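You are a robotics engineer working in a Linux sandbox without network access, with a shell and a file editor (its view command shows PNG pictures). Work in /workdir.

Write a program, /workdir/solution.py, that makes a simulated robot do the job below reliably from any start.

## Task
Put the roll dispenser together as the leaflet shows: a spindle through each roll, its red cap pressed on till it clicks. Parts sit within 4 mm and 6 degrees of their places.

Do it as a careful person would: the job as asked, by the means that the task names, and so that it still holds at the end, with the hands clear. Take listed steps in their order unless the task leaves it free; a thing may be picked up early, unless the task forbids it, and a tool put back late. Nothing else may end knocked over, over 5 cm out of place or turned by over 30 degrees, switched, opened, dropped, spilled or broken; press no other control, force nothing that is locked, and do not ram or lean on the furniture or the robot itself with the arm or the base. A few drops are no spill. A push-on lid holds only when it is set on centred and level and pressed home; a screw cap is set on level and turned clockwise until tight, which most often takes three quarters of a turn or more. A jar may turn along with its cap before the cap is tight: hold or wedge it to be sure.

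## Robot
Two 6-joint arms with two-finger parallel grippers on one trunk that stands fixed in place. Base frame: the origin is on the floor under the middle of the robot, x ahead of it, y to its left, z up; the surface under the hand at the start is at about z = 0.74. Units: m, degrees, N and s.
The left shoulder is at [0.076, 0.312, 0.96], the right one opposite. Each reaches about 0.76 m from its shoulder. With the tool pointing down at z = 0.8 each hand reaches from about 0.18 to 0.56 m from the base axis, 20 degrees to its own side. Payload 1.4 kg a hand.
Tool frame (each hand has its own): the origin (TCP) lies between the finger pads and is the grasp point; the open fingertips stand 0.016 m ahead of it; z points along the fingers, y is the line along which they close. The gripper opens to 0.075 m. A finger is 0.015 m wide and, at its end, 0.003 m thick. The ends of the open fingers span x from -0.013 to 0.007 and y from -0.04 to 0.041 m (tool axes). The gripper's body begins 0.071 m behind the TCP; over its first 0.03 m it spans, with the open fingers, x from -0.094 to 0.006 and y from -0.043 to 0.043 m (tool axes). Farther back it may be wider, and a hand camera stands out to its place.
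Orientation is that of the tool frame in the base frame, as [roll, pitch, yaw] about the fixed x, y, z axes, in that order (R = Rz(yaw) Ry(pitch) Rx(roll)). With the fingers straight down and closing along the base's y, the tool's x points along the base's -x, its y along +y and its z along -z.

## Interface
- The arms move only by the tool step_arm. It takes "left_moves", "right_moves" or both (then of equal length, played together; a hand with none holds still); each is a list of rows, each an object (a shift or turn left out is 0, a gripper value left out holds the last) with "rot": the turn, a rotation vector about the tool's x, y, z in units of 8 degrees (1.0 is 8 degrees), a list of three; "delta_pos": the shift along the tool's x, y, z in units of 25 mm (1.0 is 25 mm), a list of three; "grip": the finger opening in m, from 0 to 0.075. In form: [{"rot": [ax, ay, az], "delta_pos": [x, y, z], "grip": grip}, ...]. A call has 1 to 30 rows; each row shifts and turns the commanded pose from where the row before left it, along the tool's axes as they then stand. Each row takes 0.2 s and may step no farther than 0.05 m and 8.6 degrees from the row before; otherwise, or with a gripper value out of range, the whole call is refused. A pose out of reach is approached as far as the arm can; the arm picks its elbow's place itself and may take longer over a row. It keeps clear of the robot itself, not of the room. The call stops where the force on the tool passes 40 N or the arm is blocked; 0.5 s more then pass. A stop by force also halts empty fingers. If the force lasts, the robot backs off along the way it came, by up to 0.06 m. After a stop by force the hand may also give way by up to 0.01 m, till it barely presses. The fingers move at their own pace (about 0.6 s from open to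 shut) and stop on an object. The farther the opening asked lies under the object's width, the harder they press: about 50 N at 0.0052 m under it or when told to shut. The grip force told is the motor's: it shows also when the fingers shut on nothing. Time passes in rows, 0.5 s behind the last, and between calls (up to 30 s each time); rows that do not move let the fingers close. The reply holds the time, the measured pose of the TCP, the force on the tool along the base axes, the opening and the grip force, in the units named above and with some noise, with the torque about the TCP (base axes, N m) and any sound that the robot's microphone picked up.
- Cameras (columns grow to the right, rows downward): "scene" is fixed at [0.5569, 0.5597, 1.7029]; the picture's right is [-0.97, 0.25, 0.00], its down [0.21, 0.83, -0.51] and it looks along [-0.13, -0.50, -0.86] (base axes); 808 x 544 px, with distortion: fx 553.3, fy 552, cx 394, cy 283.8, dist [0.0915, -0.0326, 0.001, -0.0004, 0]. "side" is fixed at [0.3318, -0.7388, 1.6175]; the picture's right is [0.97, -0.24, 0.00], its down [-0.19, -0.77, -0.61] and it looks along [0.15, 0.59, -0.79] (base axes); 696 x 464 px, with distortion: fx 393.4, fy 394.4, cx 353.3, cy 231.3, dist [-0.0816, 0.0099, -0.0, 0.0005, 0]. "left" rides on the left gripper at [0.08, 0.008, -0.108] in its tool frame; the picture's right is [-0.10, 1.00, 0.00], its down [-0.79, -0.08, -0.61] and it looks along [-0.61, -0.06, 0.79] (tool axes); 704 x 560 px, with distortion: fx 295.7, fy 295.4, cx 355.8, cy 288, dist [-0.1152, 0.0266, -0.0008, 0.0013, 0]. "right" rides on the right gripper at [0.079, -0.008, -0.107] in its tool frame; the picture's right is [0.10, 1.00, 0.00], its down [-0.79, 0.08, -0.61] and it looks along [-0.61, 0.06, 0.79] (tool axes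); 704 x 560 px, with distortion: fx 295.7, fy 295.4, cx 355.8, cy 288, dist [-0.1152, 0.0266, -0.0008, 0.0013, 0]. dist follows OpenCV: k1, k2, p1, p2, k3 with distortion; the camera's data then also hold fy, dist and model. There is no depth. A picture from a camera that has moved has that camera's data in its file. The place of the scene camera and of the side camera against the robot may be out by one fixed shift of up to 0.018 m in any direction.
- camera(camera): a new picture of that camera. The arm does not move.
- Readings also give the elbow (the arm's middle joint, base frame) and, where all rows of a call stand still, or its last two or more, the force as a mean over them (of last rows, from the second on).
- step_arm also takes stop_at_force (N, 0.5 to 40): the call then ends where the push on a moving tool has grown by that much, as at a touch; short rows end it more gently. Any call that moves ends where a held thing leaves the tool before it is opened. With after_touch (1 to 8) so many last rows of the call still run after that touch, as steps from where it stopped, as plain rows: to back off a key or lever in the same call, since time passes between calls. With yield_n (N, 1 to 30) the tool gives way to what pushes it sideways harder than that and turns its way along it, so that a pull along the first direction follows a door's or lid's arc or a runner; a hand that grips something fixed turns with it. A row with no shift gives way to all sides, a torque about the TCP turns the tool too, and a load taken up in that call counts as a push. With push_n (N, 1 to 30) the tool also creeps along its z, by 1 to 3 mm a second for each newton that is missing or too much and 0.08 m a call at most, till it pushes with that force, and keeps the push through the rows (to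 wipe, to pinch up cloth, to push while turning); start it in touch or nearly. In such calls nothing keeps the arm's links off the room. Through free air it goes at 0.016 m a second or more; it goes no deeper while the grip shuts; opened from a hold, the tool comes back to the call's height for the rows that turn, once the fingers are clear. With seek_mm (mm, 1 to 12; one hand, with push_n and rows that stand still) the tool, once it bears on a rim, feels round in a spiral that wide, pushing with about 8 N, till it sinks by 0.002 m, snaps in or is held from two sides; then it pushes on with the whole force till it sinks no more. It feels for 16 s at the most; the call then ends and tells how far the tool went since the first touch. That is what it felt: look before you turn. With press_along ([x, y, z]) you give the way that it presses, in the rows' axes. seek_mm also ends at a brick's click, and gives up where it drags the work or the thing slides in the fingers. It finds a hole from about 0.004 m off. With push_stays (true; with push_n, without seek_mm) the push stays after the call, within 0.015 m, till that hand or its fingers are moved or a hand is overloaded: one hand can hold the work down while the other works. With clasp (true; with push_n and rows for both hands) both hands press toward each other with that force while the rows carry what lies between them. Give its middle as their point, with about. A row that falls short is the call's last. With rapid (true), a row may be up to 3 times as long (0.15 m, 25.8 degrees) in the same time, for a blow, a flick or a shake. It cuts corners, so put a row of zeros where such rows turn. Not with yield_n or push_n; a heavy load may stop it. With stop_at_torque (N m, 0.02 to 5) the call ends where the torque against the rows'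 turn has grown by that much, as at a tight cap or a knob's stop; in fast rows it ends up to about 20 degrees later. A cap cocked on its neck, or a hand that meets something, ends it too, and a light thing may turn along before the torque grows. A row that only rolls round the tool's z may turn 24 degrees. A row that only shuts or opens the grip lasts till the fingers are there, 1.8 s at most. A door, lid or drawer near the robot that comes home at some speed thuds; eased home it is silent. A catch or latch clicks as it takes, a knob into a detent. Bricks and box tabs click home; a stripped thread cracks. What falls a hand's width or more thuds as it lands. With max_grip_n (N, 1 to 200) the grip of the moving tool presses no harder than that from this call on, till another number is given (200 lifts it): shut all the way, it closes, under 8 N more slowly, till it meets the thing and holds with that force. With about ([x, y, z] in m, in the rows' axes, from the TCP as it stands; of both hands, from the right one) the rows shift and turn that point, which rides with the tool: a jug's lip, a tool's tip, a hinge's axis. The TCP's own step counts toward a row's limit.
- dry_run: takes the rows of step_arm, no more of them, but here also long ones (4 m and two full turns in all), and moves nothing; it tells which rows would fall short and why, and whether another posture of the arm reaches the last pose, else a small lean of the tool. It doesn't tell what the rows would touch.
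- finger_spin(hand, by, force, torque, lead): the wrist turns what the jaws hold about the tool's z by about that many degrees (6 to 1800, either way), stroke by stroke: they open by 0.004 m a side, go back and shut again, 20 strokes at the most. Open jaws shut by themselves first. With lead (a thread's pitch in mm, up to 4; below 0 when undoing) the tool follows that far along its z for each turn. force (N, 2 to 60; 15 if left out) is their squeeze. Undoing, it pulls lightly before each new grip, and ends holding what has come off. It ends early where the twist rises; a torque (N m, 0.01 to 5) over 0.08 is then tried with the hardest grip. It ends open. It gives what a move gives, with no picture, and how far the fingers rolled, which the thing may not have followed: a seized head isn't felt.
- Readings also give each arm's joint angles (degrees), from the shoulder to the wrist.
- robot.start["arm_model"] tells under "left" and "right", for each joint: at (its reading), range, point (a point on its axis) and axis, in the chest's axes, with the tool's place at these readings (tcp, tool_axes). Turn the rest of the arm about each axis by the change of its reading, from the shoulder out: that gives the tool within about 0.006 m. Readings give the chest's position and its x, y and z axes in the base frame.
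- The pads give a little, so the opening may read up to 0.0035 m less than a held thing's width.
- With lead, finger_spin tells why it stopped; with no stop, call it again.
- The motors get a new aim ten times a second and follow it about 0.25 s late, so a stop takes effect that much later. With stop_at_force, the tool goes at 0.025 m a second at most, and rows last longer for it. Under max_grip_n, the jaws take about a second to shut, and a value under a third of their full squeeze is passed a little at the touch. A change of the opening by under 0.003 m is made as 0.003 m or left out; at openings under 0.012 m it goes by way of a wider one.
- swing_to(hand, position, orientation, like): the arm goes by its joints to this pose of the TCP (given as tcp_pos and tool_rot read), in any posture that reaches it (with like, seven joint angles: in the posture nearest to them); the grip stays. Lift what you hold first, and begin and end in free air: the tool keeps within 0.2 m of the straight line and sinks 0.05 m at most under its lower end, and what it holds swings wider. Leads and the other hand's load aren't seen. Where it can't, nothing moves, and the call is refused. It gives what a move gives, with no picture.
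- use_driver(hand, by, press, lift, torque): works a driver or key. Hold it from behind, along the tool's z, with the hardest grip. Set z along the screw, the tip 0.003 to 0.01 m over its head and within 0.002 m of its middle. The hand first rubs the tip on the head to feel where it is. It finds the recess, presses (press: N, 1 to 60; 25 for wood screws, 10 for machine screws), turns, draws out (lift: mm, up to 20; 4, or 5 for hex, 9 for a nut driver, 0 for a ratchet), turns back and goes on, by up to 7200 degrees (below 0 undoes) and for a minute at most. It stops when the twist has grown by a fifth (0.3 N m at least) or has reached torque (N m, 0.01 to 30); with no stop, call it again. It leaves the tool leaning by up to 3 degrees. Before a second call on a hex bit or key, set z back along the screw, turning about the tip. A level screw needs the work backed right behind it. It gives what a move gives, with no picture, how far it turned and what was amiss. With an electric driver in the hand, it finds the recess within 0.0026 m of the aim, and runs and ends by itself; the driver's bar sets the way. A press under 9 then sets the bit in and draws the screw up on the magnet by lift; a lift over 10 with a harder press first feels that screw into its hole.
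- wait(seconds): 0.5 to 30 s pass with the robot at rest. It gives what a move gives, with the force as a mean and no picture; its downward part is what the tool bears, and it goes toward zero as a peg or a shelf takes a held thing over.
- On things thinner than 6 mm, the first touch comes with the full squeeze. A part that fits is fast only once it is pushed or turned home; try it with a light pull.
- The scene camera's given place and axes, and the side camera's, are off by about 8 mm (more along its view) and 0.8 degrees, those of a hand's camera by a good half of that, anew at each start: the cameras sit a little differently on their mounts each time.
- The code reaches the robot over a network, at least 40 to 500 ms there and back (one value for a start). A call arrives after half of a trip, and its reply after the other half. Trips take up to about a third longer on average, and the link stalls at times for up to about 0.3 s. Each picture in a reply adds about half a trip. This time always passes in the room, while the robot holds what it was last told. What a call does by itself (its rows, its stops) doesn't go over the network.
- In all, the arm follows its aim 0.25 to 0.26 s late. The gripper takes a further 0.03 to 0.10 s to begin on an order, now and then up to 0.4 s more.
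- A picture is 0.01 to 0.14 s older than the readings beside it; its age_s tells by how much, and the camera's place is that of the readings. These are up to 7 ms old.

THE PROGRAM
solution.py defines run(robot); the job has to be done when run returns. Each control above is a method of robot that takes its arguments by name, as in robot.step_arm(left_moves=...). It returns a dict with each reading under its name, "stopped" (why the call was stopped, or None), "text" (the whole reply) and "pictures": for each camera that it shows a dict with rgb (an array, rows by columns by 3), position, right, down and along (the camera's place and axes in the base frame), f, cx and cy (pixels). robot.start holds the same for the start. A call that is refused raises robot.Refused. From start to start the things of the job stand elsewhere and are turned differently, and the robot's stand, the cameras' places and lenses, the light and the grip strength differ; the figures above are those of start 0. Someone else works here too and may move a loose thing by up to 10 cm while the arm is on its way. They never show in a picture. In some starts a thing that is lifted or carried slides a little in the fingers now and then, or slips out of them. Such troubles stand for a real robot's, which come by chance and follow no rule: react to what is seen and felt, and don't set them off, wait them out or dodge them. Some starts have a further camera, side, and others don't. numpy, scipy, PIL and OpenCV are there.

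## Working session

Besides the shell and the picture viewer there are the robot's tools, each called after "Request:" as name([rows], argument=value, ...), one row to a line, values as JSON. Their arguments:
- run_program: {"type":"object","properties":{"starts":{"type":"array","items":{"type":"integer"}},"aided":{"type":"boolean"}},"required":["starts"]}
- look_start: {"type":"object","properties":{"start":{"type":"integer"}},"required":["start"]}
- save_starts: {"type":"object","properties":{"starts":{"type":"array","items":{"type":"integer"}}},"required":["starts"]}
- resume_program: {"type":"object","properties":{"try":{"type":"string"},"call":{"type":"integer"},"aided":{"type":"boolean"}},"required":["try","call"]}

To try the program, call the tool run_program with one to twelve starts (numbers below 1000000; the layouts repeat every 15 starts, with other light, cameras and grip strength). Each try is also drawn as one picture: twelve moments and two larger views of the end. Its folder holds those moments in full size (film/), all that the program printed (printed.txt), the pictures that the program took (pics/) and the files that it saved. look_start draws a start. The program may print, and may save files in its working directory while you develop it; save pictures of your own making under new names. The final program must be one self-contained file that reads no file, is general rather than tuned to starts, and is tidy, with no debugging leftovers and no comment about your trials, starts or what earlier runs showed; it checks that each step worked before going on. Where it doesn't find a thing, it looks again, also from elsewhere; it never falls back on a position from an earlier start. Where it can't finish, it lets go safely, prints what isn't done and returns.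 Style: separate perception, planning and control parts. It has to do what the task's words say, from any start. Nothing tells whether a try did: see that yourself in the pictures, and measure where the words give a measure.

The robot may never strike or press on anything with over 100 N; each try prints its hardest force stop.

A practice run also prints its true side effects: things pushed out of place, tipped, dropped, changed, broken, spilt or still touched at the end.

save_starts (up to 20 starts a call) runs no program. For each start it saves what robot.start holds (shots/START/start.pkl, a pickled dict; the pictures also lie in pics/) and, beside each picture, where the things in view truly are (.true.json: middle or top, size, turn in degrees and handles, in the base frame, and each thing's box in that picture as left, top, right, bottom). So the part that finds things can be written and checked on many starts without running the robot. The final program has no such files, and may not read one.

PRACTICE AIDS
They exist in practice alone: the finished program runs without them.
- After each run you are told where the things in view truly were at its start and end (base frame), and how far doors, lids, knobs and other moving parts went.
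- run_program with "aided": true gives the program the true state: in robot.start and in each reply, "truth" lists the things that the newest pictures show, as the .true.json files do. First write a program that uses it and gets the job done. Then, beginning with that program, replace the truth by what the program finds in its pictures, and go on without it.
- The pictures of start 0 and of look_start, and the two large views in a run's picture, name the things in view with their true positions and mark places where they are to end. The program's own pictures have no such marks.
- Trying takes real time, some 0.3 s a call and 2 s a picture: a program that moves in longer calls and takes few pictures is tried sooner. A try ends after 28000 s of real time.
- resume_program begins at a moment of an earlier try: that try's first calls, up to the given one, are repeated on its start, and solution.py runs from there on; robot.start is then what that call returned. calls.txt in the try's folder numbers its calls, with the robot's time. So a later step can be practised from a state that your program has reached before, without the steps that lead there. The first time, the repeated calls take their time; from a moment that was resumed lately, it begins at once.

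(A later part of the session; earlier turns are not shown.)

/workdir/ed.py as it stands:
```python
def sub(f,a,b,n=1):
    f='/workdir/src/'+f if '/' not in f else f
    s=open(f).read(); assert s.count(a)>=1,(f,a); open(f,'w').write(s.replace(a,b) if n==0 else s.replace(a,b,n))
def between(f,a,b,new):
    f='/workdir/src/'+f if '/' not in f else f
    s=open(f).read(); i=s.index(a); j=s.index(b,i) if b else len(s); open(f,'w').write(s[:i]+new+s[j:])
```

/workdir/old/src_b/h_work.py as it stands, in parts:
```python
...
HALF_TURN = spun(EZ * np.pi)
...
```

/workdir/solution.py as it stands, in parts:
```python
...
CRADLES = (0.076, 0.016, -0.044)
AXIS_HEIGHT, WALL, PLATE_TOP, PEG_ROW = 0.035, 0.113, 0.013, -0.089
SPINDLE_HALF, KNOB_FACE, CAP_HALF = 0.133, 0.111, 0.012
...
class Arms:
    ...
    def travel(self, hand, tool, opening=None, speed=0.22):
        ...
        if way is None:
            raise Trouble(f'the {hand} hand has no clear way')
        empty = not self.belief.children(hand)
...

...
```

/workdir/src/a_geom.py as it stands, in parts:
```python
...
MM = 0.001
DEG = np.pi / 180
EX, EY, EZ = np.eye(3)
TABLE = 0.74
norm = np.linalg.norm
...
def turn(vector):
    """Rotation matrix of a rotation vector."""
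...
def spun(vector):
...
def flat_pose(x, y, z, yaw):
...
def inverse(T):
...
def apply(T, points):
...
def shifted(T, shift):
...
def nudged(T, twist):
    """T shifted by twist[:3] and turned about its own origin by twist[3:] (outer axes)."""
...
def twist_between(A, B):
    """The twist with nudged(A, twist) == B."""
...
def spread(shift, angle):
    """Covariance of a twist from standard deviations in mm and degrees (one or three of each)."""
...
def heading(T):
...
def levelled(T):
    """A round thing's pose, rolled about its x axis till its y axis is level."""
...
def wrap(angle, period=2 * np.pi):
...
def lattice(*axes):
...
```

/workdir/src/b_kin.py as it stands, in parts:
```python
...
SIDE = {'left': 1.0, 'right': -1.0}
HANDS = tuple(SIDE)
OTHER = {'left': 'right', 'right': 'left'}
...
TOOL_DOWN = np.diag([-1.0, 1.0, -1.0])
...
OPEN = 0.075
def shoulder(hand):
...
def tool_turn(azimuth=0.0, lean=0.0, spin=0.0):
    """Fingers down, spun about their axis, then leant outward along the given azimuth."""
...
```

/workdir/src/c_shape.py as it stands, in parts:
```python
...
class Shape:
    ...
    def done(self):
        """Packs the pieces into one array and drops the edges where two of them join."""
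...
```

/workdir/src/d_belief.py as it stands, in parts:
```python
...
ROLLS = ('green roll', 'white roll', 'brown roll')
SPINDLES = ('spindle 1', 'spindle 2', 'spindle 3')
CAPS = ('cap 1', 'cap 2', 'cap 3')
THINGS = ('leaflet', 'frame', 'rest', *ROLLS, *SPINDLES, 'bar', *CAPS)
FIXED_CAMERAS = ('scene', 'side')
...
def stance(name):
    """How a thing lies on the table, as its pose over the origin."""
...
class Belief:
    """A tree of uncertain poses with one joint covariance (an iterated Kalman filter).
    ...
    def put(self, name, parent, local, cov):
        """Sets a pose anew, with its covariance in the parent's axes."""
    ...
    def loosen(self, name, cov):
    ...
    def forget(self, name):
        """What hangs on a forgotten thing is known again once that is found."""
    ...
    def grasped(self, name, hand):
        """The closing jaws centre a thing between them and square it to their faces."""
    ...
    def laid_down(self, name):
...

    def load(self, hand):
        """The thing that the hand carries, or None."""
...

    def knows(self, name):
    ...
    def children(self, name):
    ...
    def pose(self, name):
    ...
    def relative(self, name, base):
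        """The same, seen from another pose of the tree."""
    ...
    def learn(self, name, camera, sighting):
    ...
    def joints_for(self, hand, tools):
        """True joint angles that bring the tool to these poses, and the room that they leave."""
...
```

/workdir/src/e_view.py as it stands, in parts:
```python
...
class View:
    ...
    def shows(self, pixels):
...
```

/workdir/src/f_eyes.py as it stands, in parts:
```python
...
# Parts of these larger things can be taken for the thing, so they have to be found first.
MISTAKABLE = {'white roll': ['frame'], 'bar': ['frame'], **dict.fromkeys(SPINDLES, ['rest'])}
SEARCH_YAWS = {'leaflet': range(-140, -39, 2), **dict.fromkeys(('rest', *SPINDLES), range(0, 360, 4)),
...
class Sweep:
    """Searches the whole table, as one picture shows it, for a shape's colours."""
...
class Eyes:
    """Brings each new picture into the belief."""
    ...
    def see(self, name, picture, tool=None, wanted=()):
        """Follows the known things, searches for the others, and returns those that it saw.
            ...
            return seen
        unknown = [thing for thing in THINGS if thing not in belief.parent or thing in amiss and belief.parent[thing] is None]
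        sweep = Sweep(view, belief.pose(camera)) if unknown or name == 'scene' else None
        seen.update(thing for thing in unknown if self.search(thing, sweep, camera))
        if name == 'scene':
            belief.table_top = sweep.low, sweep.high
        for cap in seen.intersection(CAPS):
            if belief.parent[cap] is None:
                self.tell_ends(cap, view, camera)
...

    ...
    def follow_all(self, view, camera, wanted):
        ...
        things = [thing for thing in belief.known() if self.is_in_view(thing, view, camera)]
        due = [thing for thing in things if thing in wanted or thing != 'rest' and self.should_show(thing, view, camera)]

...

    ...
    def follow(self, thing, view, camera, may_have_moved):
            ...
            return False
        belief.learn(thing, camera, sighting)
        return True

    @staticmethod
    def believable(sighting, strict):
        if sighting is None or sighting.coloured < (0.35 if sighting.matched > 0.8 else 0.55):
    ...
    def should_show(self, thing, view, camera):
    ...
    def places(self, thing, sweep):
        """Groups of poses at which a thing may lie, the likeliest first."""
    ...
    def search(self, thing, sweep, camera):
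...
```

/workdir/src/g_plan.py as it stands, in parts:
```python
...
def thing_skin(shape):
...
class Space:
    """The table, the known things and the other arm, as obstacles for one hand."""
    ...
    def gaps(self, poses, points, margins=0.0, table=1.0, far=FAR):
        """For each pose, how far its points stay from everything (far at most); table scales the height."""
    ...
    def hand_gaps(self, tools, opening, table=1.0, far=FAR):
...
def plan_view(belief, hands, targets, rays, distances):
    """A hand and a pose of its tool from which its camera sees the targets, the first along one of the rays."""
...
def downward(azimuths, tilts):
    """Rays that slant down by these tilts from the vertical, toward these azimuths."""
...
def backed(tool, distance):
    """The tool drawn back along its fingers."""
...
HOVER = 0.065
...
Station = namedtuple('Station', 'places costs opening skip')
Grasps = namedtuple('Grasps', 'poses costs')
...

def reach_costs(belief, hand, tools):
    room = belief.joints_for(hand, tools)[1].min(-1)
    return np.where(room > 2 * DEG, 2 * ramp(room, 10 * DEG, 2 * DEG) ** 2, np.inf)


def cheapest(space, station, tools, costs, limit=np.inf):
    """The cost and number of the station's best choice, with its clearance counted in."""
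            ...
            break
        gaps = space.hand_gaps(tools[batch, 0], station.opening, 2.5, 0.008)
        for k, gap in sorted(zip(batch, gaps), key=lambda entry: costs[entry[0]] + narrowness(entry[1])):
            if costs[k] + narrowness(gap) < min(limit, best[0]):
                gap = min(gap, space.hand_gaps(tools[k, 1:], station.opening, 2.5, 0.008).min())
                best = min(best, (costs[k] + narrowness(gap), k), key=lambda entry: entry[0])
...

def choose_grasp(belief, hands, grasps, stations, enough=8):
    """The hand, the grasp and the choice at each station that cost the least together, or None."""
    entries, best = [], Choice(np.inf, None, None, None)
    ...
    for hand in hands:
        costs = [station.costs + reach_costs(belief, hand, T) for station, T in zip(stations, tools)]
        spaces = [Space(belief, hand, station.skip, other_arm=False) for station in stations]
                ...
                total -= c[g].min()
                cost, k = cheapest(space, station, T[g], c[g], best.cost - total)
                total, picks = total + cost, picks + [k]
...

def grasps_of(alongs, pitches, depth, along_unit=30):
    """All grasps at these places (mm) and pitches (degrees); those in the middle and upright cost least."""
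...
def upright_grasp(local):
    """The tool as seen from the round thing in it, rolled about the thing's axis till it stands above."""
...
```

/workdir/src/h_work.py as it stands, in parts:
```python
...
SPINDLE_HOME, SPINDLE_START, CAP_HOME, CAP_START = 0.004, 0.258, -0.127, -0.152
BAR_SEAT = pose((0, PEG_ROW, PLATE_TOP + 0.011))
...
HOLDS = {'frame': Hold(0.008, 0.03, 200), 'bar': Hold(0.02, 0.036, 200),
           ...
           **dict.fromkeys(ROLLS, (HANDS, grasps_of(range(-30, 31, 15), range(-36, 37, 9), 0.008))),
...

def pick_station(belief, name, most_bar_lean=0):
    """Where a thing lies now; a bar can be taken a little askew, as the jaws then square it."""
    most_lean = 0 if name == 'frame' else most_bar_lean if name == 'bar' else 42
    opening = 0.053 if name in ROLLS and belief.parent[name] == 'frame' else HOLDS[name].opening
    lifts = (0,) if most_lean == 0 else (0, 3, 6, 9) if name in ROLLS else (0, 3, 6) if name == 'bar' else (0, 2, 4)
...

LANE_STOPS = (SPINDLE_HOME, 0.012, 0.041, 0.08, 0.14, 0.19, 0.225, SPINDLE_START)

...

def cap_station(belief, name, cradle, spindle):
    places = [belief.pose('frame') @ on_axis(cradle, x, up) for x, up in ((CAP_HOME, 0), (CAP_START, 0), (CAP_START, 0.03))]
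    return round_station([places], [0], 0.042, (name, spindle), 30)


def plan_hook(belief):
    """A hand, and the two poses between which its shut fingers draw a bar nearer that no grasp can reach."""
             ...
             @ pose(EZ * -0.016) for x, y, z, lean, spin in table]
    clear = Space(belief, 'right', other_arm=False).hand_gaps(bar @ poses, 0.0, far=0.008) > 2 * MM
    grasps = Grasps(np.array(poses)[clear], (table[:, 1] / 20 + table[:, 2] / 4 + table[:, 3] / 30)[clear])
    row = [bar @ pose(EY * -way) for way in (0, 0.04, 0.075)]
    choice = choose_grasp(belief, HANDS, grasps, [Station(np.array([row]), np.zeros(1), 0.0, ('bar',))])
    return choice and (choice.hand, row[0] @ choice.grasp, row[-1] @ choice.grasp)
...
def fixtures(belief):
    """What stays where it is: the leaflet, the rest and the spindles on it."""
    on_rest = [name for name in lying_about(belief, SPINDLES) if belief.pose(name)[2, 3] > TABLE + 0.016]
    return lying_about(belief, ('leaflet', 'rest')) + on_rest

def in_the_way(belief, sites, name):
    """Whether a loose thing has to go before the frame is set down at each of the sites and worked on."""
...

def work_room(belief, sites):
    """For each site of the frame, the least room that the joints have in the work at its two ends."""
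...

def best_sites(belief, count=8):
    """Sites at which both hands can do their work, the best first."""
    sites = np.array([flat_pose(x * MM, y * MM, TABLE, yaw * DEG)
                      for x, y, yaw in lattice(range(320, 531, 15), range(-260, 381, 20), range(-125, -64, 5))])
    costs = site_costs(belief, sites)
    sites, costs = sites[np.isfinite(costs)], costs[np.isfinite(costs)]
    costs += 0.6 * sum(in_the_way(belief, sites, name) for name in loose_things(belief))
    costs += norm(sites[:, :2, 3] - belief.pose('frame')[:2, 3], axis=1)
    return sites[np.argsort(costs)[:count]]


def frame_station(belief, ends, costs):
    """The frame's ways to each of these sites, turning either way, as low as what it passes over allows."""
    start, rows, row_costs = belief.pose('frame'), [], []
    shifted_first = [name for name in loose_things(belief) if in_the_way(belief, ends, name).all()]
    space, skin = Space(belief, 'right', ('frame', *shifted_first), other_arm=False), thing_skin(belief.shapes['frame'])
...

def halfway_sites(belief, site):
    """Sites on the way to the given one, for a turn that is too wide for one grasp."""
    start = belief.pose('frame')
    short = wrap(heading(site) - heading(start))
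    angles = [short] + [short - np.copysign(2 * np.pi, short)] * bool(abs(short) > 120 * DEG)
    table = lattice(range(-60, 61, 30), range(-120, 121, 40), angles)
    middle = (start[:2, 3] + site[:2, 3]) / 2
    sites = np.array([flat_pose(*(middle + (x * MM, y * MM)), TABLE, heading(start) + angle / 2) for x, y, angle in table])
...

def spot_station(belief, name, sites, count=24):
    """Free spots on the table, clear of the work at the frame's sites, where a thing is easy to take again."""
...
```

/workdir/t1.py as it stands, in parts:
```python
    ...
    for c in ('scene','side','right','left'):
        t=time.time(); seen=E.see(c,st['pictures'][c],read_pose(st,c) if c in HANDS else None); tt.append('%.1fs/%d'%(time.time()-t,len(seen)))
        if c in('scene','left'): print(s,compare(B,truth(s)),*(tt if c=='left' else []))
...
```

View /workdir/v/a.png

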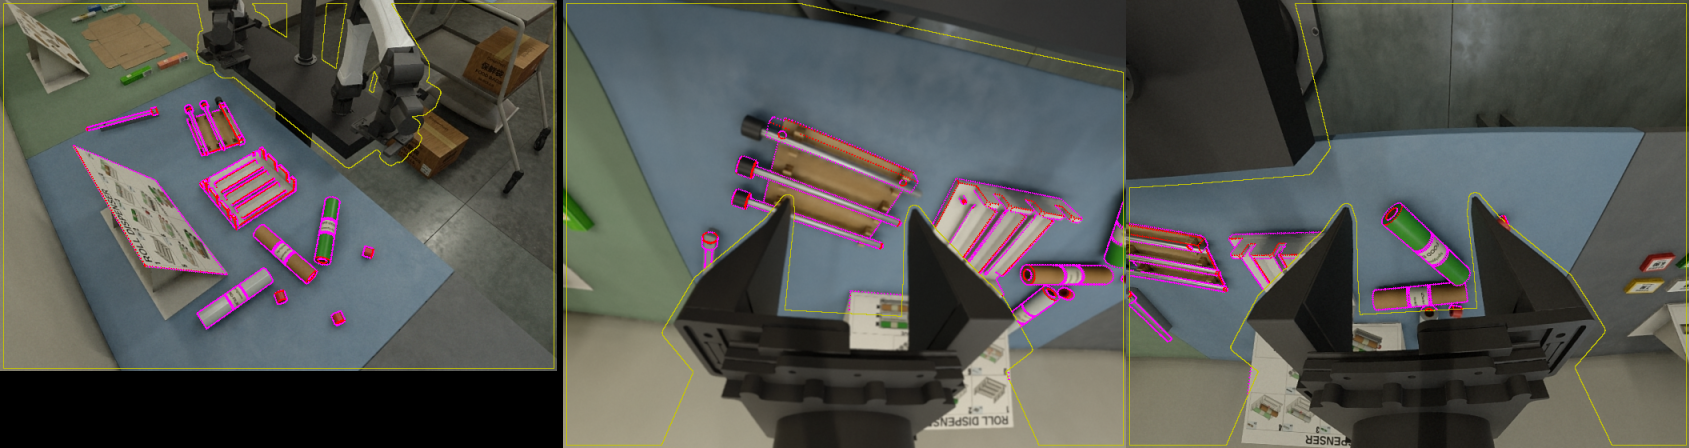

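```bash
cd /workdir; python3 - <<'E'
from ed import *
sub('d_belief.py',"*ROLLS, *SPINDLES, 'bar', *CAPS)","*ROLLS, 'bar', *SPINDLES, *CAPS)")
sub('f_eyes.py',"'bar': ['frame'], **dict.fromkeys(SPINDLES, ['rest'])}","'bar': ['frame', 'rest'], **dict.fromkeys(SPINDLES, ['frame', 'rest', 'bar'])}")
between('f_eyes.py','        unknown = [thing for','        if name == \'scene\':\n            belief.table_top','''        sweep = Sweep(view, belief.pose(camera))
        for thing in THINGS:
            sought = thing not in belief.parent or thing in amiss and belief.parent[thing] in (None, 'rest')
            if sought and self.search(thing, sweep, camera):
                seen.add(thing)
''')
sub('f_eyes.py','''                belief.learn(thing, camera, sighting)
                return True
        belief.restore''','''                belief.learn(thing, camera, sighting)
                for spindle, slot in zip(SPINDLES, REST_SLOTS) if thing == 'rest' else ():
                    belief.put(spindle, 'rest', slot, spread((2, 0.7, 0.7), 0.3))
                return True
        belief.restore''')
sub('f_eyes.py',"thing in wanted or thing != 'rest' and self.should_show","thing != 'rest' and (thing in wanted or self.should_show")
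sub('f_eyes.py',"self.should_show(thing, view, camera)]","self.should_show(thing, view, camera))]")
between('h_work.py','    on_rest = [','def in_the_way','''    return lying_about(belief, ('leaflet', 'rest')) + belief.children('rest')


def under_frame(belief, sites, name):
    """Whether a loose thing has to go before the frame is set down, for each of the sites."""
    return outside([FOOTPRINT], sites, ground_plan(belief, [name])).min(-1) < 0.03


''')
between('h_work.py','def in_the_way','def work_room','''def in_lanes(belief, sites, name):
    """Whether it lies where the spindles or the caps come in."""
    return (outside([LANE, CAP_SIDE], sites, ground_plan(belief, [name])).min(-1) < 0.015) & (name not in ROLLS)


def loose_things(belief):
    return lying_about(belief, (*ROLLS, *SPINDLES, *CAPS, 'bar'))


''')
between('h_work.py','def best_sites','def frame_station','''def best_sites(belief, count=8):
    """Sites at which both hands can do their work, the best first; the frame's own place may be one of them."""
    now = belief.pose('frame')
    table = lattice(range(320, 531, 15), range(-260, 381, 20), range(-125, -64, 5))
    sites = np.array([now] + [flat_pose(x * MM, y * MM, TABLE, yaw * DEG) for x, y, yaw in table])
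    costs = site_costs(belief, sites) + np.r_[-1.2, norm(sites[1:, :2, 3] - now[:2, 3], axis=1)]
    sites, costs = sites[np.isfinite(costs)], costs[np.isfinite(costs)]
    for name in loose_things(belief):
        moved = (sites != now).any((1, 2))
        costs += 0.6 * (moved & under_frame(belief, sites, name)) + 0.3 * in_lanes(belief, sites, name)
    return sites[np.argsort(costs)[:count]]


''')
sub('h_work.py','if in_the_way(belief, ends, name).all()]','if under_frame(belief, ends, name).all()]')
sub('h_work.py','sum(in_the_way(belief, sites, name) for name in loose_things(belief))\n    return [sites[k]','sum(under_frame(belief, sites, name) for name in loose_things(belief))\n    return [sites[k]')
sub('h_work.py','''def spot_station(''','''def plan_frame_leg(belief):
    """Where the frame is to be set down next and where it is to end; None if it had best stay."""
    sites = best_sites(belief)
    for site in sites:
        if np.array_equal(site, belief.pose('frame')):
            return None
        if plan_frame_move(belief, site):
            return site, site
    return next(((end, site) for site in sites[:1] for end in halfway_sites(belief, site) if plan_frame_move(belief, end)), None)


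def spot_station(''')
between('h_work.py','def pick_station','    opening = 0.053','''def pick_station(belief, name):
    """Where a thing lies now; the bar can be taken a little askew, as the jaws then square it."""
    most_lean = 0 if name == 'frame' else 18 if name == 'bar' else 42
''')
sub('h_work.py','def cap_station(belief, name, cradle, spindle):','def cap_station(belief, name, cradle):')
sub('h_work.py','0.042, (name, spindle), 30)','0.042, (name, belief.seated(SPINDLES, cradle)), 30)')
sub('d_belief.py','''    def load(self''','''    def seated(self, names, cradle):
        """The one of these things that sits on a cradle's axis, or None."""
        fitted = [name for name in names if self.parent.get(name) == 'frame']
        return next((name for name in fitted if norm(self.local[name][1:3, 3] - (CRADLES[cradle], AXIS_HEIGHT)) < 0.006), None)

    def load(self''')
# slack for deliveries
sub('g_plan.py','def reach_costs(belief, hand, tools):\n    room = belief.joints_for(hand, tools)[1].min(-1)','def reach_costs(belief, hand, tools, leeway):\n    room = belief.joints_for(hand, tools)[1].min(-1) + leeway * 2.5 * DEG')
sub('g_plan.py','def cheapest(space, station, tools, costs, limit=np.inf):','def cheapest(space, station, tools, costs, limit, leeway):')
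sub('g_plan.py','gaps = space.hand_gaps(tools[batch, 0], station.opening, 2.5, 0.008)','gaps = space.hand_gaps(tools[batch, 0], station.opening, 2.5, 0.008) + leeway * 2 * MM')
sub('g_plan.py','gap = min(gap, space.hand_gaps(tools[k, 1:], station.opening, 2.5, 0.008).min())','gap = min(gap, space.hand_gaps(tools[k, 1:], station.opening, 2.5, 0.008).min() + leeway * 2 * MM)')
sub('g_plan.py','''stations, enough=8):
    """The hand, the grasp and the choice at each station that cost the least together, or None."""''','''stations, leeway=False, enough=8):
    """The hand, the grasp and the choice at each station that cost the least together, or None.

    With leeway, the margins that a first plan keeps may be used up.
    """''')
sub('g_plan.py','reach_costs(belief, hand, T) for','reach_costs(belief, hand, T, leeway) for')
sub('g_plan.py','best.cost - total)','best.cost - total, leeway)')
sub('g_plan.py','''def grasps_of(''','''def keep_grasp(belief, hand, grasp, stations):
    return choose_grasp(belief, [hand], Grasps(grasp[None], np.zeros(1)), stations, leeway=True)


def grasps_of(''')
E
cat > src/j_hands.py <<'E'
# ======================================================================================
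# Control: looking, taking and laying down
# ======================================================================================
PARKING = {hand: pose((0.27, 0.42 * SIDE[hand], 0.97), TOOL_DOWN) for hand in HANDS}
SURVEY = [(hand, pose((x, y * SIDE[hand], z), tool_turn(azimuth * SIDE[hand] * DEG, lean * DEG, spin * SIDE[hand] * DEG)))
          for hand in ('right', 'left')
          for x, y, z, azimuth, lean, spin in ((0.36, 0.36, 0.95, 0, 10, 0), (0.40, 0.12, 0.93, -25, 20, 50))]


class Handler:
    """The skills that all steps of the job share."""

    def __init__(self, robot):
        self.robot, self.belief = robot, Belief()
        self.eyes, self.arms = Eyes(self.belief), Arms(robot, self.belief)
        self.fixed_cameras = [name for name in FIXED_CAMERAS if name in robot.start['pictures']]

    # ---- moving ----
    def go(self, hand, tool, opening=None, beside_other=False):
        """Brings a hand to a pose; the other one makes way unless they are to work together."""
        belief, arms, other = self.belief, self.arms, OTHER[hand]
        if arms.miss(hand, tool) < 0.015 and (opening is None or abs(opening - belief.opening[hand]) < 3 * MM):
            return arms.settle(hand, tool, points=TOOL_POINTS)
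        if not beside_other and norm(belief.pose(other)[:2, 3] - tool[:2, 3]) < 0.33:
            self.park(other)
        way = arms.way_to(hand, tool, opening)
        if way is None and not beside_other:
            self.park(other)
            way = arms.way_to(hand, tool, opening)
        if way is None:
            raise Trouble(f'the {hand} hand has no clear way')
        return arms.travel(hand, way, opening)

    def park(self, hand):
        if self.arms.miss(hand, PARKING[hand]) > 0.03 and not self.belief.load(hand):
            way = self.arms.way_to(hand, PARKING[hand])
            self.arms.travel(hand, way or [self.arms.joints_for(hand, PARKING[hand])], speed=0.22 if way else 0.08)

    def back_off(self, hand, distance=HOVER):
        """Draws the fingers back as far as the joints allow, or else upward."""
        tool = self.belief.pose(hand)
        ways = [[backed(tool, along), shifted(backed(tool, along), EZ * up)]
                for along, up in ((distance, 0), (0.03, distance - 0.03), (0.0, distance), (0.03, 0))]
        rooms = [min(self.belief.joints_for(hand, way)[1].min(), 0) for way in ways]
        self.arms.line(hand, *ways[np.argmax(rooms)], ease=True)

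    # ---- looking ----
    def look(self, camera, wanted=()):
        picture = self.robot.camera(camera=camera)['pictures'][camera]
        return self.eyes.see(camera, picture, self.arms.reading(camera) if camera in HANDS else None, wanted)

    def look_from_afar(self):
        for hand in HANDS:
            self.park(hand)
        return set().union(*map(self.look, self.fixed_cameras))

    def free_hands(self):
        return [hand for hand in HANDS if not self.belief.load(hand)]

    def look_at(self, targets, rays, wanted=(), distances=(0.2, 0.26, 0.32)):
        """Looks at some points with a free hand's camera, along one of the rays."""
        view = plan_view(self.belief, self.free_hands(), np.array(targets), rays, distances)
        if view is None:
            return set()
        self.go(*view, OPEN)
        return self.look(view[0], wanted)

    def look_over(self, point, wanted=(), reach=0.1):
        """Looks down on the surroundings of a point."""
        targets = point + np.vstack([np.zeros(3), lattice((-reach, reach), (-reach, reach), [0])])
        return self.look_at(targets, downward(np.arange(8) * np.pi / 4, (15, 35)), wanted, (0.26, 0.32))

    def survey(self, wanted=None):
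        """Looks over the table with each free hand, which also shows how its joints' readings are off."""
        for hand, tool in SURVEY:
            if hand in self.free_hands() and not (wanted and self.belief.knows(wanted)):
                if self.belief.joints_for(hand, tool)[1] > 0 and Space(self.belief, hand, other_arm=False).hand_gaps(tool, OPEN) > 0.02:
                    self.go(hand, tool, OPEN)
                    self.look(hand)

    def find(self, name):
        """Looks for a thing that isn't where it was believed to be, from one place after another."""
        belief = self.belief
        for camera in self.fixed_cameras:
            if name in self.look(camera, [name]):
                return
        place = belief.pose(name)[:3, 3] if belief.knows(name) else belief.lost_at.get(name)
        if place is not None and name in self.look_over(np.r_[place[:2], TABLE], [name]):
            return
        belief.forget(name)
        self.look_from_afar()
        self.survey(name)
        if not belief.knows(name):
            raise Trouble(f'the {name} is nowhere to be seen')

    def need(self, *names):
        for name in names:
            if not self.belief.knows(name):
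                self.find(name)

    # ---- taking ----
    def approach(self, name, plan):
        """Hovers over a thing till the plan, given the last one, agrees with what the hand's camera shows."""
        belief, choice, looked, checked = self.belief, None, None, False
        for _ in range(6):
            self.need(name, 'frame')
            choice = plan(choice)
            if choice is None:
                return None
            tool = pick_station(belief, name).places[choice.picks[0], 0] @ choice.grasp
            if looked == choice.hand and self.arms.miss(choice.hand, backed(tool, HOVER)) < 0.012:
                return choice.hand, tool
            self.go(choice.hand, backed(tool, HOVER), pick_station(belief, name).opening)
            looked = choice.hand
            if name not in self.look(choice.hand, [name]) and not checked:
                self.find(name)
                checked = True
        raise Trouble(f'the {name} does not stay where it is seen')

    def take(self, name, hands, grasps, targets):
        """Grips a thing in a way that suits the stations that it goes to; returns the hand, or None if none does."""
        belief, arms = self.belief, self.arms

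        def plan(last):
            stations = [pick_station(belief, name), *targets()]
            return last and keep_grasp(belief, last.hand, last.grasp, stations) or choose_grasp(belief, hands, grasps, stations)
        ready = self.approach(name, plan)
        if ready is None:
            return None
        hand, tool = ready
        self.close_in(hand, tool, name)
        return hand

    def close_in(self, hand, tool, name):
        """Goes down onto a thing and shuts the fingers on it."""
        arms, hold, opening = self.arms, HOLDS[name], self.belief.opening[hand]
        arms.line(hand, backed(tool, 0.03), tool, speed=0.07)
        if arms.miss(hand, tool) < 7 * MM:
            arms.settle(hand, tool)
            if -4 * MM < arms.grip(hand, 0.0, hold.force) - hold.width < 3 * MM:
                return
        arms.grip(hand, opening)
        self.back_off(hand)
        raise Trouble(f'the {hand} hand did not get hold of the {name}')

    def lift(self, hand, name, height=0.06):
        self.belief.grasped(name, hand)
        tool = self.belief.pose(hand)
        if self.belief.joints_for(hand, shifted(tool, EZ * height))[1] > 0:
            self.arms.line(hand, shifted(tool, EZ * 0.02), shifted(tool, EZ * height), speed=0.07)
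        else:
            self.arms.line(hand, shifted(backed(tool, 0.01), EZ * 0.01), backed(tool, height), speed=0.07)

    def fetch(self, name, targets):
        """Takes a thing up for fitting; one that lies awkwardly is first laid down elsewhere."""
        for _ in range(3):
            hand = self.take(name, *FITTING[name], targets)
            if hand:
                self.lift(hand, name)
                return hand
            self.shift(name, [self.belief.pose('frame')])
        raise Trouble(f'no grasp fits the {name}')

    def shift(self, name, sites):
        """Moves a thing to a free spot that is clear of the frame's work at the sites."""
        spots = spot_station(self.belief, name, sites)
        hand = self.take(name, HANDS, SHIFTING[name], lambda: [spots])
        if hand:
            self.lift(hand, name)
            self.lay_down(hand, sites)
        else:
            self.hook(name)

    def hook(self, name):
        """Draws a thing that no grasp reaches nearer with the shut fingers."""
        for step in range(3):
            plan = plan_hook(self.belief, name)
            if plan is None:
                raise Trouble(f'the {name} is out of reach')
            hand, first, last = plan
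            if step and self.arms.miss(hand, backed(first, HOVER)) < 0.012:
                break
            self.go(hand, backed(first, HOVER), OPEN)
            self.look(hand, [name])
        self.go(hand, backed(first, HOVER), OPEN)
        self.arms.grip(hand, 0.0)
        self.arms.line(hand, backed(first, 0.03), first, speed=0.05)
        self.arms.settle(hand, first)
        self.arms.line(hand, last, speed=0.04)
        self.arms.line(hand, shifted(last, (first - last)[:3, 3] * 0.1))
        self.back_off(hand)
        self.belief.forget(name)
        self.find(name)

    # ---- laying down ----
    def route(self, hand, station):
        """The station's row of poses that suits the way in which the hand holds its load."""
        name = self.belief.load(hand)
        choice = keep_grasp(self.belief, hand, upright_grasp(self.belief.local[name]), [station])
        if choice is None:
            raise Trouble(f'the {name} cannot be brought there as it is held')
        return station.places[choice.picks[0]]

    def tool_for(self, hand, place):
        """The tool's pose that brings its load to a place."""
        return place @ upright_grasp(self.belief.local[self.belief.load(hand)])

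    def lay_down(self, hand, sites):
        belief, name = self.belief, self.belief.load(hand)
        spot, above = self.route(hand, spot_station(belief, name, sites))
        self.go(hand, self.tool_for(hand, above))
        self.look(hand)
        self.arms.line(hand, self.tool_for(hand, shifted(spot, EZ * 0.012)))
        self.arms.line(hand, self.tool_for(hand, shifted(spot, EZ * -0.002)), speed=0.04)
        belief.laid_down(name)
        self.let_go(hand, HOLDS[name].opening)
        self.look(hand, [name])

    def let_go(self, hand, opening):
        self.arms.grip(hand, opening)
        self.back_off(hand)
E
cat > src/k_job.py <<'E'
# ======================================================================================
# The job
# ======================================================================================
FRAME_WEIGHT = 11.0
PRESSES = (4, 8, 12, 16, 21, 26, 31, 36)
SPINDLE_ENDS = ((-SPINDLE_HALF, 0, 0), (KNOB_FACE, 0, 0))
BAR_HOLES = ((-0.09, 0, 0), (0.09, 0, 0))
Step = namedtuple('Step', 'title work')


class Job(Handler):
    """Does the leaflet's steps in their order, always the first one that isn't done."""

    def __init__(self, robot):
        super().__init__(robot)
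        self.site, self.centred = None, dict.fromkeys(ROLLS, 0)

    def open_steps(self):
        belief, steps = self.belief, []
        if not self.frame_is_placed():
            steps.append(Step('setting up the frame', self.place_frame))
        for cradle, name in enumerate(ROLLS):
            if not belief.seated([name], cradle):
                steps.append(Step(f'laying in the {name}', functools.partial(self.seat_roll, cradle)))
            elif abs(belief.local[name][0, 3]) > 2.5 * MM and self.centred[name] < 3:
                steps.append(Step(f'centring the {name}', functools.partial(self.centre_roll, cradle)))
        for names, work in ((SPINDLES, self.fit_spindle), (CAPS, self.fit_cap)):
            steps += [Step(f'fitting {name}', work) for name in names[3 - len(self.open_cradles(names)):]]
        if belief.parent.get('bar') != 'frame':
            steps.append(Step('fitting the guide bar', self.fit_bar))
        return steps

    def open_cradles(self, names):
        return [cradle for cradle in range(3) if not self.belief.seated(names, cradle)]

    def unfitted(self, names):
        """Those of the things that aren't in the frame yet; it looks for one if it knows of none."""
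        names = [name for name in names if self.belief.parent.get(name) != 'frame']
        if not any(map(self.belief.knows, names)):
            self.find(names[0])
        return [name for name in names if self.belief.knows(name)]

    def run(self):
        tries, checked = {}, False
        try:
            self.begin()
        except Trouble as trouble:
            self.recover(trouble)
        while self.open_steps() or not checked:
            step = (self.open_steps() or [Step('the last look', self.inspect)])[0]
            tries[step.title] = tries.get(step.title, 0) + 1
            if tries[step.title] > 6:
                break
            try:
                self.need('frame')
                step.work()
                checked = step.work == self.inspect
            except Trouble as trouble:
                self.recover(trouble)
        self.clear_hands()
        left = [step.title for step in self.open_steps()]
        print('Not done: ' + ', '.join(left) if left else 'The dispenser is put together.')

    def begin(self):
        for camera in (*self.fixed_cameras, *HANDS):
            picture = self.robot.start['pictures'][camera]
            self.eyes.see(camera, picture, self.arms.reading(camera) if camera in HANDS else None)
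        self.look_from_afar()
        self.survey()
        self.look_from_afar()
        self.need('frame', 'rest', *ROLLS, 'bar', *CAPS)

    def inspect(self):
        self.look_over(self.belief.pose('frame')[:3, 3])
        self.look_from_afar()

    def recover(self, trouble):
        print(f'Trying again: {trouble}')
        self.clear_hands()
        self.look_from_afar()

    def clear_hands(self):
        """Lays down what the hands hold and takes them out of the way, as far as that works."""
        for action, hand in itertools.product((self.empty_hand, self.park), HANDS):
            try:
                action(hand)
            except Trouble as trouble:
                print(f'While clearing the hands: {trouble}')

    def empty_hand(self, hand):
        belief, name = self.belief, self.belief.load(hand)
        self.arms.exert({hand: NO_PUSH})
        if name and name != 'frame' and belief.knows('frame'):
            try:
                return self.lay_down(hand, [belief.pose('frame')])
            except Trouble:
                name = belief.load(hand)
        if name:
            self.set_down_here(hand, name)
        if belief.opening[hand] < 0.05 or belief.pose(hand)[2, 3] < TABLE + 0.07:
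            self.let_go(hand, float(np.clip(belief.opening[hand] + 0.012, 0.042, OPEN)))
        return None

    def set_down_here(self, hand, name):
        """Lowers the load till it touches what is under it."""
        belief, start = self.belief, self.belief.pose(hand)
        drop = belief.pose(name)[2, 3] - stance(name)[2, 3]
        belief.forget(name)
        for depth in np.arange(0.01, drop + 0.01, 0.01):
            self.arms.line(hand, shifted(start, EZ * -min(depth, drop)), speed=0.05)
            if self.arms.miss(hand, shifted(start, EZ * -min(depth, drop))) > 5 * MM:
                break

    def in_frame(self, name):
        return self.belief.relative(name, 'frame')[0]

    def fix_to_frame(self, name, place):
        self.belief.put(name, 'frame', place, spread((2.5, 1, 1), 0.6))

    def line_up(self, hand, place, camera, points=((0, 0, 0),), **options):
        """Brings the load to a place on the frame, till the camera shows it there."""
        belief, checked = self.belief, False
        for _ in range(4):
            self.go(hand, self.tool_at(hand, place), **options)
            if 'frame' not in self.look(camera, ['frame']) and not checked:
                self.find('frame')
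                checked = True
            self.need('frame')
            if self.load_miss(hand, place, points) < 0.008:
                return self.settle_load(hand, place, 1.5 * MM, points)
        raise Trouble(f'the {belief.load(hand)} does not line up with the frame')

    def tool_at(self, hand, place):
        return self.tool_for(hand, self.belief.pose('frame') @ place)

    def load_miss(self, hand, place, points=((0, 0, 0),)):
        """How far the worst of these points of the load is from where the place on the frame would have it."""
        return norm(apply(self.in_frame(self.belief.load(hand)), points) - apply(place, points), axis=1).max()

    def settle_load(self, hand, place, tolerance, points=((0, 0, 0),)):
        held = apply(self.belief.local[self.belief.load(hand)], points)
        self.arms.settle(hand, self.tool_at(hand, place), tolerance, held)

    def route_on_frame(self, hand, station):
        return inverse(self.belief.pose('frame')) @ self.route(hand, station)

    # ---- the frame ----
    def frame_is_placed(self):
        if self.site is None or not self.belief.knows('frame'):
            return False
        twist = twist_between(self.site, self.belief.pose('frame'))
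        return bool(self.belief.children('frame')) or norm(twist[:2]) < 0.03 and abs(twist[5]) < 8 * DEG

    def place_frame(self):
        """Moves the frame to where one hand can work at each of its ends."""
        belief, arms = self.belief, self.arms
        leg = None if belief.children('frame') else plan_frame_leg(belief)
        if leg is None:
            self.site = belief.pose('frame')
            return
        end, site = leg
        for name in loose_things(belief):
            if belief.knows(name) and under_frame(belief, end, name):
                self.shift(name, [end, site])
        hand = self.take('frame', *FITTING['frame'], lambda: [frame_station(belief, end)])
        if hand is None:
            raise Trouble('no grasp fits the frame')
        station = frame_station(belief, end)
        belief.grasped('frame', hand)
        grasp = inverse(belief.local['frame'])
        choice = keep_grasp(belief, hand, grasp, [station])
        if choice is None:
            raise Trouble('the frame cannot be carried as it is held')
        arms.exert({hand: Push(EZ * FRAME_WEIGHT, belief.local['frame'][:3, 3])})
        arms.line(hand, *station.places[choice.picks[0], :0:-1] @ grasp, shifted(end, EZ * 0.012) @ grasp)
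        arms.line(hand, shifted(end, EZ * -0.002) @ grasp, speed=0.03)
        arms.exert({hand: NO_PUSH})
        belief.laid_down('frame')
        self.let_go(hand, HOLDS['frame'].opening)
        if 'frame' not in self.look(hand, ['frame']):
            self.find('frame')
        self.site = site

    # ---- the rolls ----
    def seat_roll(self, cradle):
        belief, arms, name = self.belief, self.arms, ROLLS[cradle]

        def station():
            return seat_station(belief, name, on_axis(cradle, up=0.002))
        hand = self.fetch(name, lambda: [station()])
        seat, above = self.route_on_frame(hand, station())
        self.line_up(hand, above, hand, ((-0.1, 0, 0), (0.1, 0, 0)))
        for height, speed in ((0.022, 0.06), (0.008, 0.05), (-0.002, 0.04)):
            arms.line(hand, self.tool_at(hand, shifted(seat, EZ * height)), speed=speed)
            if self.load_miss(hand, shifted(seat, EZ * height), ((-0.1, 0, 0), (0.1, 0, 0))) > 9 * MM:
                arms.line(hand, self.tool_at(hand, above))
                raise Trouble(f'the {name} does not go down into its cradle')
        self.leave_roll(hand, cradle)

    def leave_roll(self, hand, cradle):
        name = ROLLS[cradle]
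        self.fix_to_frame(name, on_axis(cradle, self.in_frame(name)[0, 3]))
        self.let_go(hand, 0.053)
        self.confirm(hand, name)

    def confirm(self, hand, name):
        """Makes sure by a look that a part stayed where it was left."""
        if name not in self.look(hand, [name]):
            self.find(name)

    def centre_roll(self, cradle):
        belief, name = self.belief, ROLLS[cradle]
        self.centred[name] += 1
        hand = self.take(name, *FITTING[name], lambda: [])
        if hand:
            way = belief.pose('frame')[:3, 0] * -belief.local[name][0, 3]
            belief.grasped(name, hand)
            tool = shifted(belief.pose(hand), way + EZ * 0.5 * MM)
            self.arms.line(hand, tool, speed=0.02)
            self.arms.settle(hand, tool, 1 * MM)
            self.leave_roll(hand, cradle)

    # ---- the spindles ----
    def choose_part(self, names, station):
        """The part and the cradle that go together most easily; where none do, it makes room."""
        belief = self.belief
        for _ in range(4):
            parts = self.unfitted(names)
            pairs = list(itertools.product(parts, self.open_cradles(names)))
            choices = [choose_grasp(belief, *FITTING[name], [pick_station(belief, name), station(belief, name, cradle)])
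                       for name, cradle in pairs]
            if any(choices):
                return min(zip(choices, pairs), key=lambda entry: entry[0].cost if entry[0] else np.inf)[1]
            frame = belief.pose('frame')
            blocking = [name for name in loose_things(belief) + belief.children('rest') if in_lanes(belief, frame, name)]
            self.shift((blocking + parts)[0], [frame])
        raise Trouble(f'the {names[0].split()[0]}s cannot be brought to the frame')

    def fit_spindle(self):
        belief = self.belief
        name, cradle = self.choose_part(SPINDLES, lane_station)
        self.fetch(name, lambda: [lane_station(belief, name, cradle)])
        lane = self.route_on_frame('right', lane_station(belief, name, cradle))
        self.watch_lanes()
        self.line_up('right', shifted(lane[-1], EZ * 0.005), 'left', SPINDLE_ENDS, beside_other=True)
        try:
            self.push_in(lane)
        except Trouble:
            if belief.load('right'):
                self.draw_out(lane)
            raise
        self.fix_to_frame(name, on_axis(cradle, self.in_frame(name)[0, 3]))
        self.let_go('right', 0.042)
        self.confirm('right', name)

    def watch_lanes(self):
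        """The left hand's camera looks along the rolls from the caps' side."""
        frame = self.belief.pose('frame')
        targets = apply(frame, [(x, y, AXIS_HEIGHT) for x in (0.113, 0.36, 0.0) for y in (CRADLES[1], CRADLES[0], CRADLES[2])])
        rays = downward(heading(frame) + np.array([-25, -12, 0, 12, 25]) * DEG, (48, 55, 62))
        view = plan_view(self.belief, ['left'], targets, rays, (0.26, 0.3))
        if view is None:
            raise Trouble('the left hand finds no place to watch from')
        self.go(*view, OPEN, beside_other=True)

    def slide(self, *places, speed):
        """Moves the spindle along; returns whether it got to the last place."""
        self.arms.line('right', *(self.tool_at('right', place) for place in places), speed=speed)
        ends = apply(self.in_frame(self.belief.load('right')), SPINDLE_ENDS) - apply(places[-1], SPINDLE_ENDS)
        return ends[1, 0] < 4.5 * MM and norm(ends[0, 1:]) < 9 * MM

    def pass_wall(self, before, beyond):
        """Brings the tip through a wall's slot; where it bumps, it backs off, looks and aims a little aside."""
        for aside, up in ((0, 0), (0, 3), (3.5, 1.5), (-3.5, 1.5), (0, -3), (0, 6)):
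            self.look('left')
            start, end = (with_tip_moved(place, np.array([0, aside, up]) * MM) for place in (before, beyond))
            self.settle_load('right', start, 1.5 * MM, SPINDLE_ENDS)
            if self.slide(end, speed=0.025):
                return
            self.arms.line('right', self.tool_at('right', before), speed=0.04, ease=True)
        raise Trouble('the spindle does not go through the wall')

    def push_in(self, lane):
        home, far_slot, before_far_slot, *inside, near_slot, start, _ = lane
        self.slide(start, speed=0.05)
        self.pass_wall(start, near_slot)
        if not self.slide(*inside[::-1], before_far_slot, speed=0.07):
            raise Trouble('the spindle sticks in the roll')
        self.pass_wall(before_far_slot, far_slot)
        if not self.slide(shifted(home, EX * -0.001), speed=0.025):
            raise Trouble('the spindle does not go home')

    def draw_out(self, lane):
        x = self.in_frame(self.belief.load('right'))[0, 3]
        self.slide(*(place for place in lane[:-1] if place[0, 3] > x), lane[-1], speed=0.06)

    # ---- the caps ----
    def fit_cap(self):
        belief, arms = self.belief, self.arms
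        for name in self.unfitted(CAPS):
            self.tell_mouth(name)
        name, cradle = self.choose_part(CAPS, cap_station)
        spindle = belief.seated(SPINDLES, cradle)
        self.fetch(name, lambda: [cap_station(belief, name, cradle)])
        self.hold_knob(spindle)
        try:
            self.press_cap(name, cradle, spindle)
        finally:
            arms.exert(dict.fromkeys(HANDS, NO_PUSH))
            self.let_go('right', 0.042)
        self.confirm('left', name)

    def tell_mouth(self, name):
        """Looks at a cap's end till it is plain which end is open."""
        belief = self.belief
        for tilts in ((50, 60), (35, 45), (55, 65)):
            if belief.knows(name) and belief.mouth_votes[name] < 0.6:
                cap = belief.pose(name)
                azimuths = heading(cap) + np.array([-20, 0, 20, 160, 180, 200]) * DEG
                self.look_at([cap[:3, 3]], downward(azimuths, tilts), [name])

    def hold_knob(self, spindle):
        """The right hand holds the spindle against the push."""
        belief = self.belief

        def plan(last):
            stations = [pick_station(belief, spindle)]
            return choose_grasp(belief, ['right'], KNOB_GRASPS, stations) or choose_grasp(belief, ['right'], KNOB_GRASPS, stations, True)
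        ready = self.approach(spindle, plan)
        if ready is None:
            raise Trouble('the right hand cannot reach the knob')
        self.close_in(*ready, spindle)
        belief.loosen(spindle, spread((1, 0.7, 0.7), 0.3))

    def press_cap(self, name, cradle, spindle):
        belief, arms = self.belief, self.arms
        home, start, above = self.route_on_frame('left', cap_station(belief, name, cradle))
        self.go('left', self.tool_at('left', above), beside_other=True)
        for aside, up in ((0, 0), (0, 0), (0, 2.5), (0, -2.5), (2.5, 0), (-2.5, 0)):
            arms.line('left', self.tool_at('left', start), speed=0.05, ease=True)
            self.look('left')
            tip = apply(self.in_frame(spindle), SPINDLE_ENDS[0]) + np.array([0, aside, up]) * MM
            near, on = (pose(tip + EX * x, home[:3, :3]) for x in (-CAP_HALF - 0.006, -0.001))
            arms.line('left', self.tool_at('left', near), speed=0.03)
            self.settle_load('left', near, 0.8 * MM)
            if self.push_on(name, on):
                self.fix_to_frame(name, on_axis(cradle, self.in_frame(spindle)[0, 3] + CAP_HOME - SPINDLE_HOME))
                self.let_go('left', 0.042)
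                return
        arms.line('left', self.tool_at('left', start), self.tool_at('left', above), speed=0.05, ease=True)
        raise Trouble('the cap does not click on')

    def push_on(self, name, place):
        """Slides the cap onto the tip and presses ever harder; returns whether it clicked."""
        belief, arms = self.belief, self.arms
        clicks, knob, axis = arms.clicks, belief.pose('right')[:3, 3], belief.pose('frame')[:3, 0]
        arms.line('left', self.tool_at('left', place), speed=0.02)
        short = place[0, 3] - self.in_frame(name)[0, 3] + (belief.pose('right')[:3, 3] - knob) @ axis
        for force in PRESSES if short < 5 * MM else ():
            if arms.clicks > clicks:
                break
            if arms.exert({'left': Push(axis * force, belief.local[name][:3, 3]), 'right': Push(-axis * force, np.zeros(3))}):
                break
        arms.exert(dict.fromkeys(HANDS, NO_PUSH))
        return arms.clicks > clicks

    # ---- the guide bar ----
    def fit_bar(self):
        belief, arms = self.belief, self.arms
        hand = self.fetch('bar', lambda: [seat_station(belief, 'bar', BAR_SEAT)])
        seat, above = self.route_on_frame(hand, seat_station(belief, 'bar', BAR_SEAT))
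        self.line_up(hand, above, hand, BAR_HOLES)
        for x, y in ((0, 0), (0, 0), (2.5, 0), (-2.5, 0), (0, 2.5), (0, -2.5)):
            near, over, on = (shifted(seat, np.array([x, y, z]) * MM) for z in (26, 21, 7))
            arms.line(hand, self.tool_at(hand, near), speed=0.05, ease=True)
            self.look(hand)
            arms.line(hand, self.tool_at(hand, over), speed=0.03)
            self.settle_load(hand, over, 0.8 * MM, BAR_HOLES)
            arms.line(hand, self.tool_at(hand, on), speed=0.025)
            if (apply(self.in_frame('bar'), BAR_HOLES)[:, 2] < on[2, 3] + 5 * MM).all():
                arms.line(hand, self.tool_at(hand, shifted(on, EZ * -0.009)), speed=0.025)
                self.fix_to_frame('bar', BAR_SEAT)
                self.let_go(hand, 0.027)
                return self.confirm(hand, 'bar')
        arms.line(hand, self.tool_at(hand, above), ease=True)
        raise Trouble('the guide bar does not go onto its pegs')
E
cat > src/l_run.py <<'E'
def run(robot):
    Job(robot).run()
E
python3 - <<'E'
from ed import *
between('h_work.py','def frame_station','def halfway_sites','''def frame_station(belief, end):
    """The frame's ways to a site, turning either way, as low as what it passes over allows."""
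    start, rows, costs = belief.pose('frame'), [], []
    shifted_first = [name for name in loose_things(belief) if under_frame(belief, end, name)]
    space, skin = Space(belief, 'right', ('frame', *shifted_first), other_arm=False), thing_skin(belief.shapes['frame'])
    for angle in turns_between(start, end):
        way = np.array([nudged(end, np.r_[start[:3, 3] - end[:3, 3], EZ * -angle] * share) for share in np.linspace(0, 1, 10)])
        heights = [height for height in (0.028, 0.075) if space.gaps(shifted(way, EZ * height), skin).min() > 0.012]
        rows.append([end, *shifted(way, EZ * min(heights, default=0))])
        costs.append(10 * min(heights, default=np.inf) + 0.2 * abs(angle))
    return Station(np.array(rows), np.array(costs), HOLDS['frame'].opening, ('frame', *shifted_first))


def turns_between(start, end):
    short = wrap(heading(end) - heading(start))
    return [short] + [short - np.copysign(2 * np.pi, short)] * bool(abs(short) > 120 * DEG)


def plan_frame_move(belief, end):
    return choose_grasp(belief, *FITTING['frame'], [pick_station(belief, 'frame'), frame_station(belief, end)])


''')
between('h_work.py','    short = wrap(heading(site)','    middle = (start','''    table = lattice(range(-60, 61, 30), range(-120, 121, 40), turns_between(start, site))
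''')
between('h_work.py','def plan_hook','    clear = Space','''def plan_hook(belief, name):
    """A hand, and the two poses between which its shut fingers draw a long thing nearer."""
    bar, radius = levelled(belief.pose(name)), belief.shapes[name].high[1] / MM
    bar = bar if bar[:2, 1] @ (bar[:2, 3] - shoulder('left' if bar[1, 3] > 0 else 'right')[:2]) > 0 else bar @ HALF_TURN
    table = lattice((-50, 0, 50), radius + np.arange(8, 33, 4), (-7, -4, -1), range(20, 51, 5), (0, 15, 165, 180, 195, 345))
    poses = [pose(np.array([x, y, z]) * MM) @ pose(R=turn(EX * lean * DEG) @ turn(EZ * spin * DEG) @ TOOL_DOWN)
             @ pose(EZ * -0.016) for x, y, z, lean, spin in table]
''')
sub('h_work.py',"0.0, ('bar',))])","0.0, (name,))])")
sub('h_work.py','''def pick_station(''','''def with_tip_moved(spindle, shift):
    """A spindle's pose, swung about its knob."""
    knob = apply(spindle, EX * KNOB_FACE)
    return pose(knob) @ spun(np.cross(shift, EX) / (KNOB_FACE + SPINDLE_HALF)) @ pose(-knob) @ spindle


def pick_station(''')
sub('h_work.py','LANE_STOPS = (SPINDLE_HOME, 0.012, 0.041, 0.08, 0.14, 0.19, 0.225, SPINDLE_START)','LANE_STOPS = (SPINDLE_HOME, 0.016, 0.041, 0.08, 0.14, 0.19, 0.222, SPINDLE_START)')
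E
python3 t1.py q 1 10 12 2>&1 | cut -c1-200 | awk 'NR%2==0'
```

```text
1 leaflet:(0.689 0.229 -94) frame:2/0 rest:1/0 green:4/0 white:1/0 brown:3/0 bar:1/0 s1:1/0 s2:2/0 s3:2/0 c1:4/-1 c2:4/0 c3:3/0 3.2s/10 1.0s/12 1.6s/9 1.6s/10
10 leaflet:(0.675 0.275 -90) frame:9/0 rest:10/0 green:7/0 white:8/0 brown:8/0 bar:11/0 s1:10/0 s2:9/0 s3:9/0 c1:7/0 c2:6/0 c3:6/1 4.5s/9 2.0s/13 2.4s/11 1.7s/8
12 leaflet:(0.769 -0.050 -95) frame:6/0 rest:7/0 green:4/0 white:6/0 brown:3/0 bar:- s1:6/0 s2:7/0 s3:7/0 c1:4/0 c2:4/-1 c3:4/178 4.1s/6 2.2s/7 0.3s/0 4.3s/12
```

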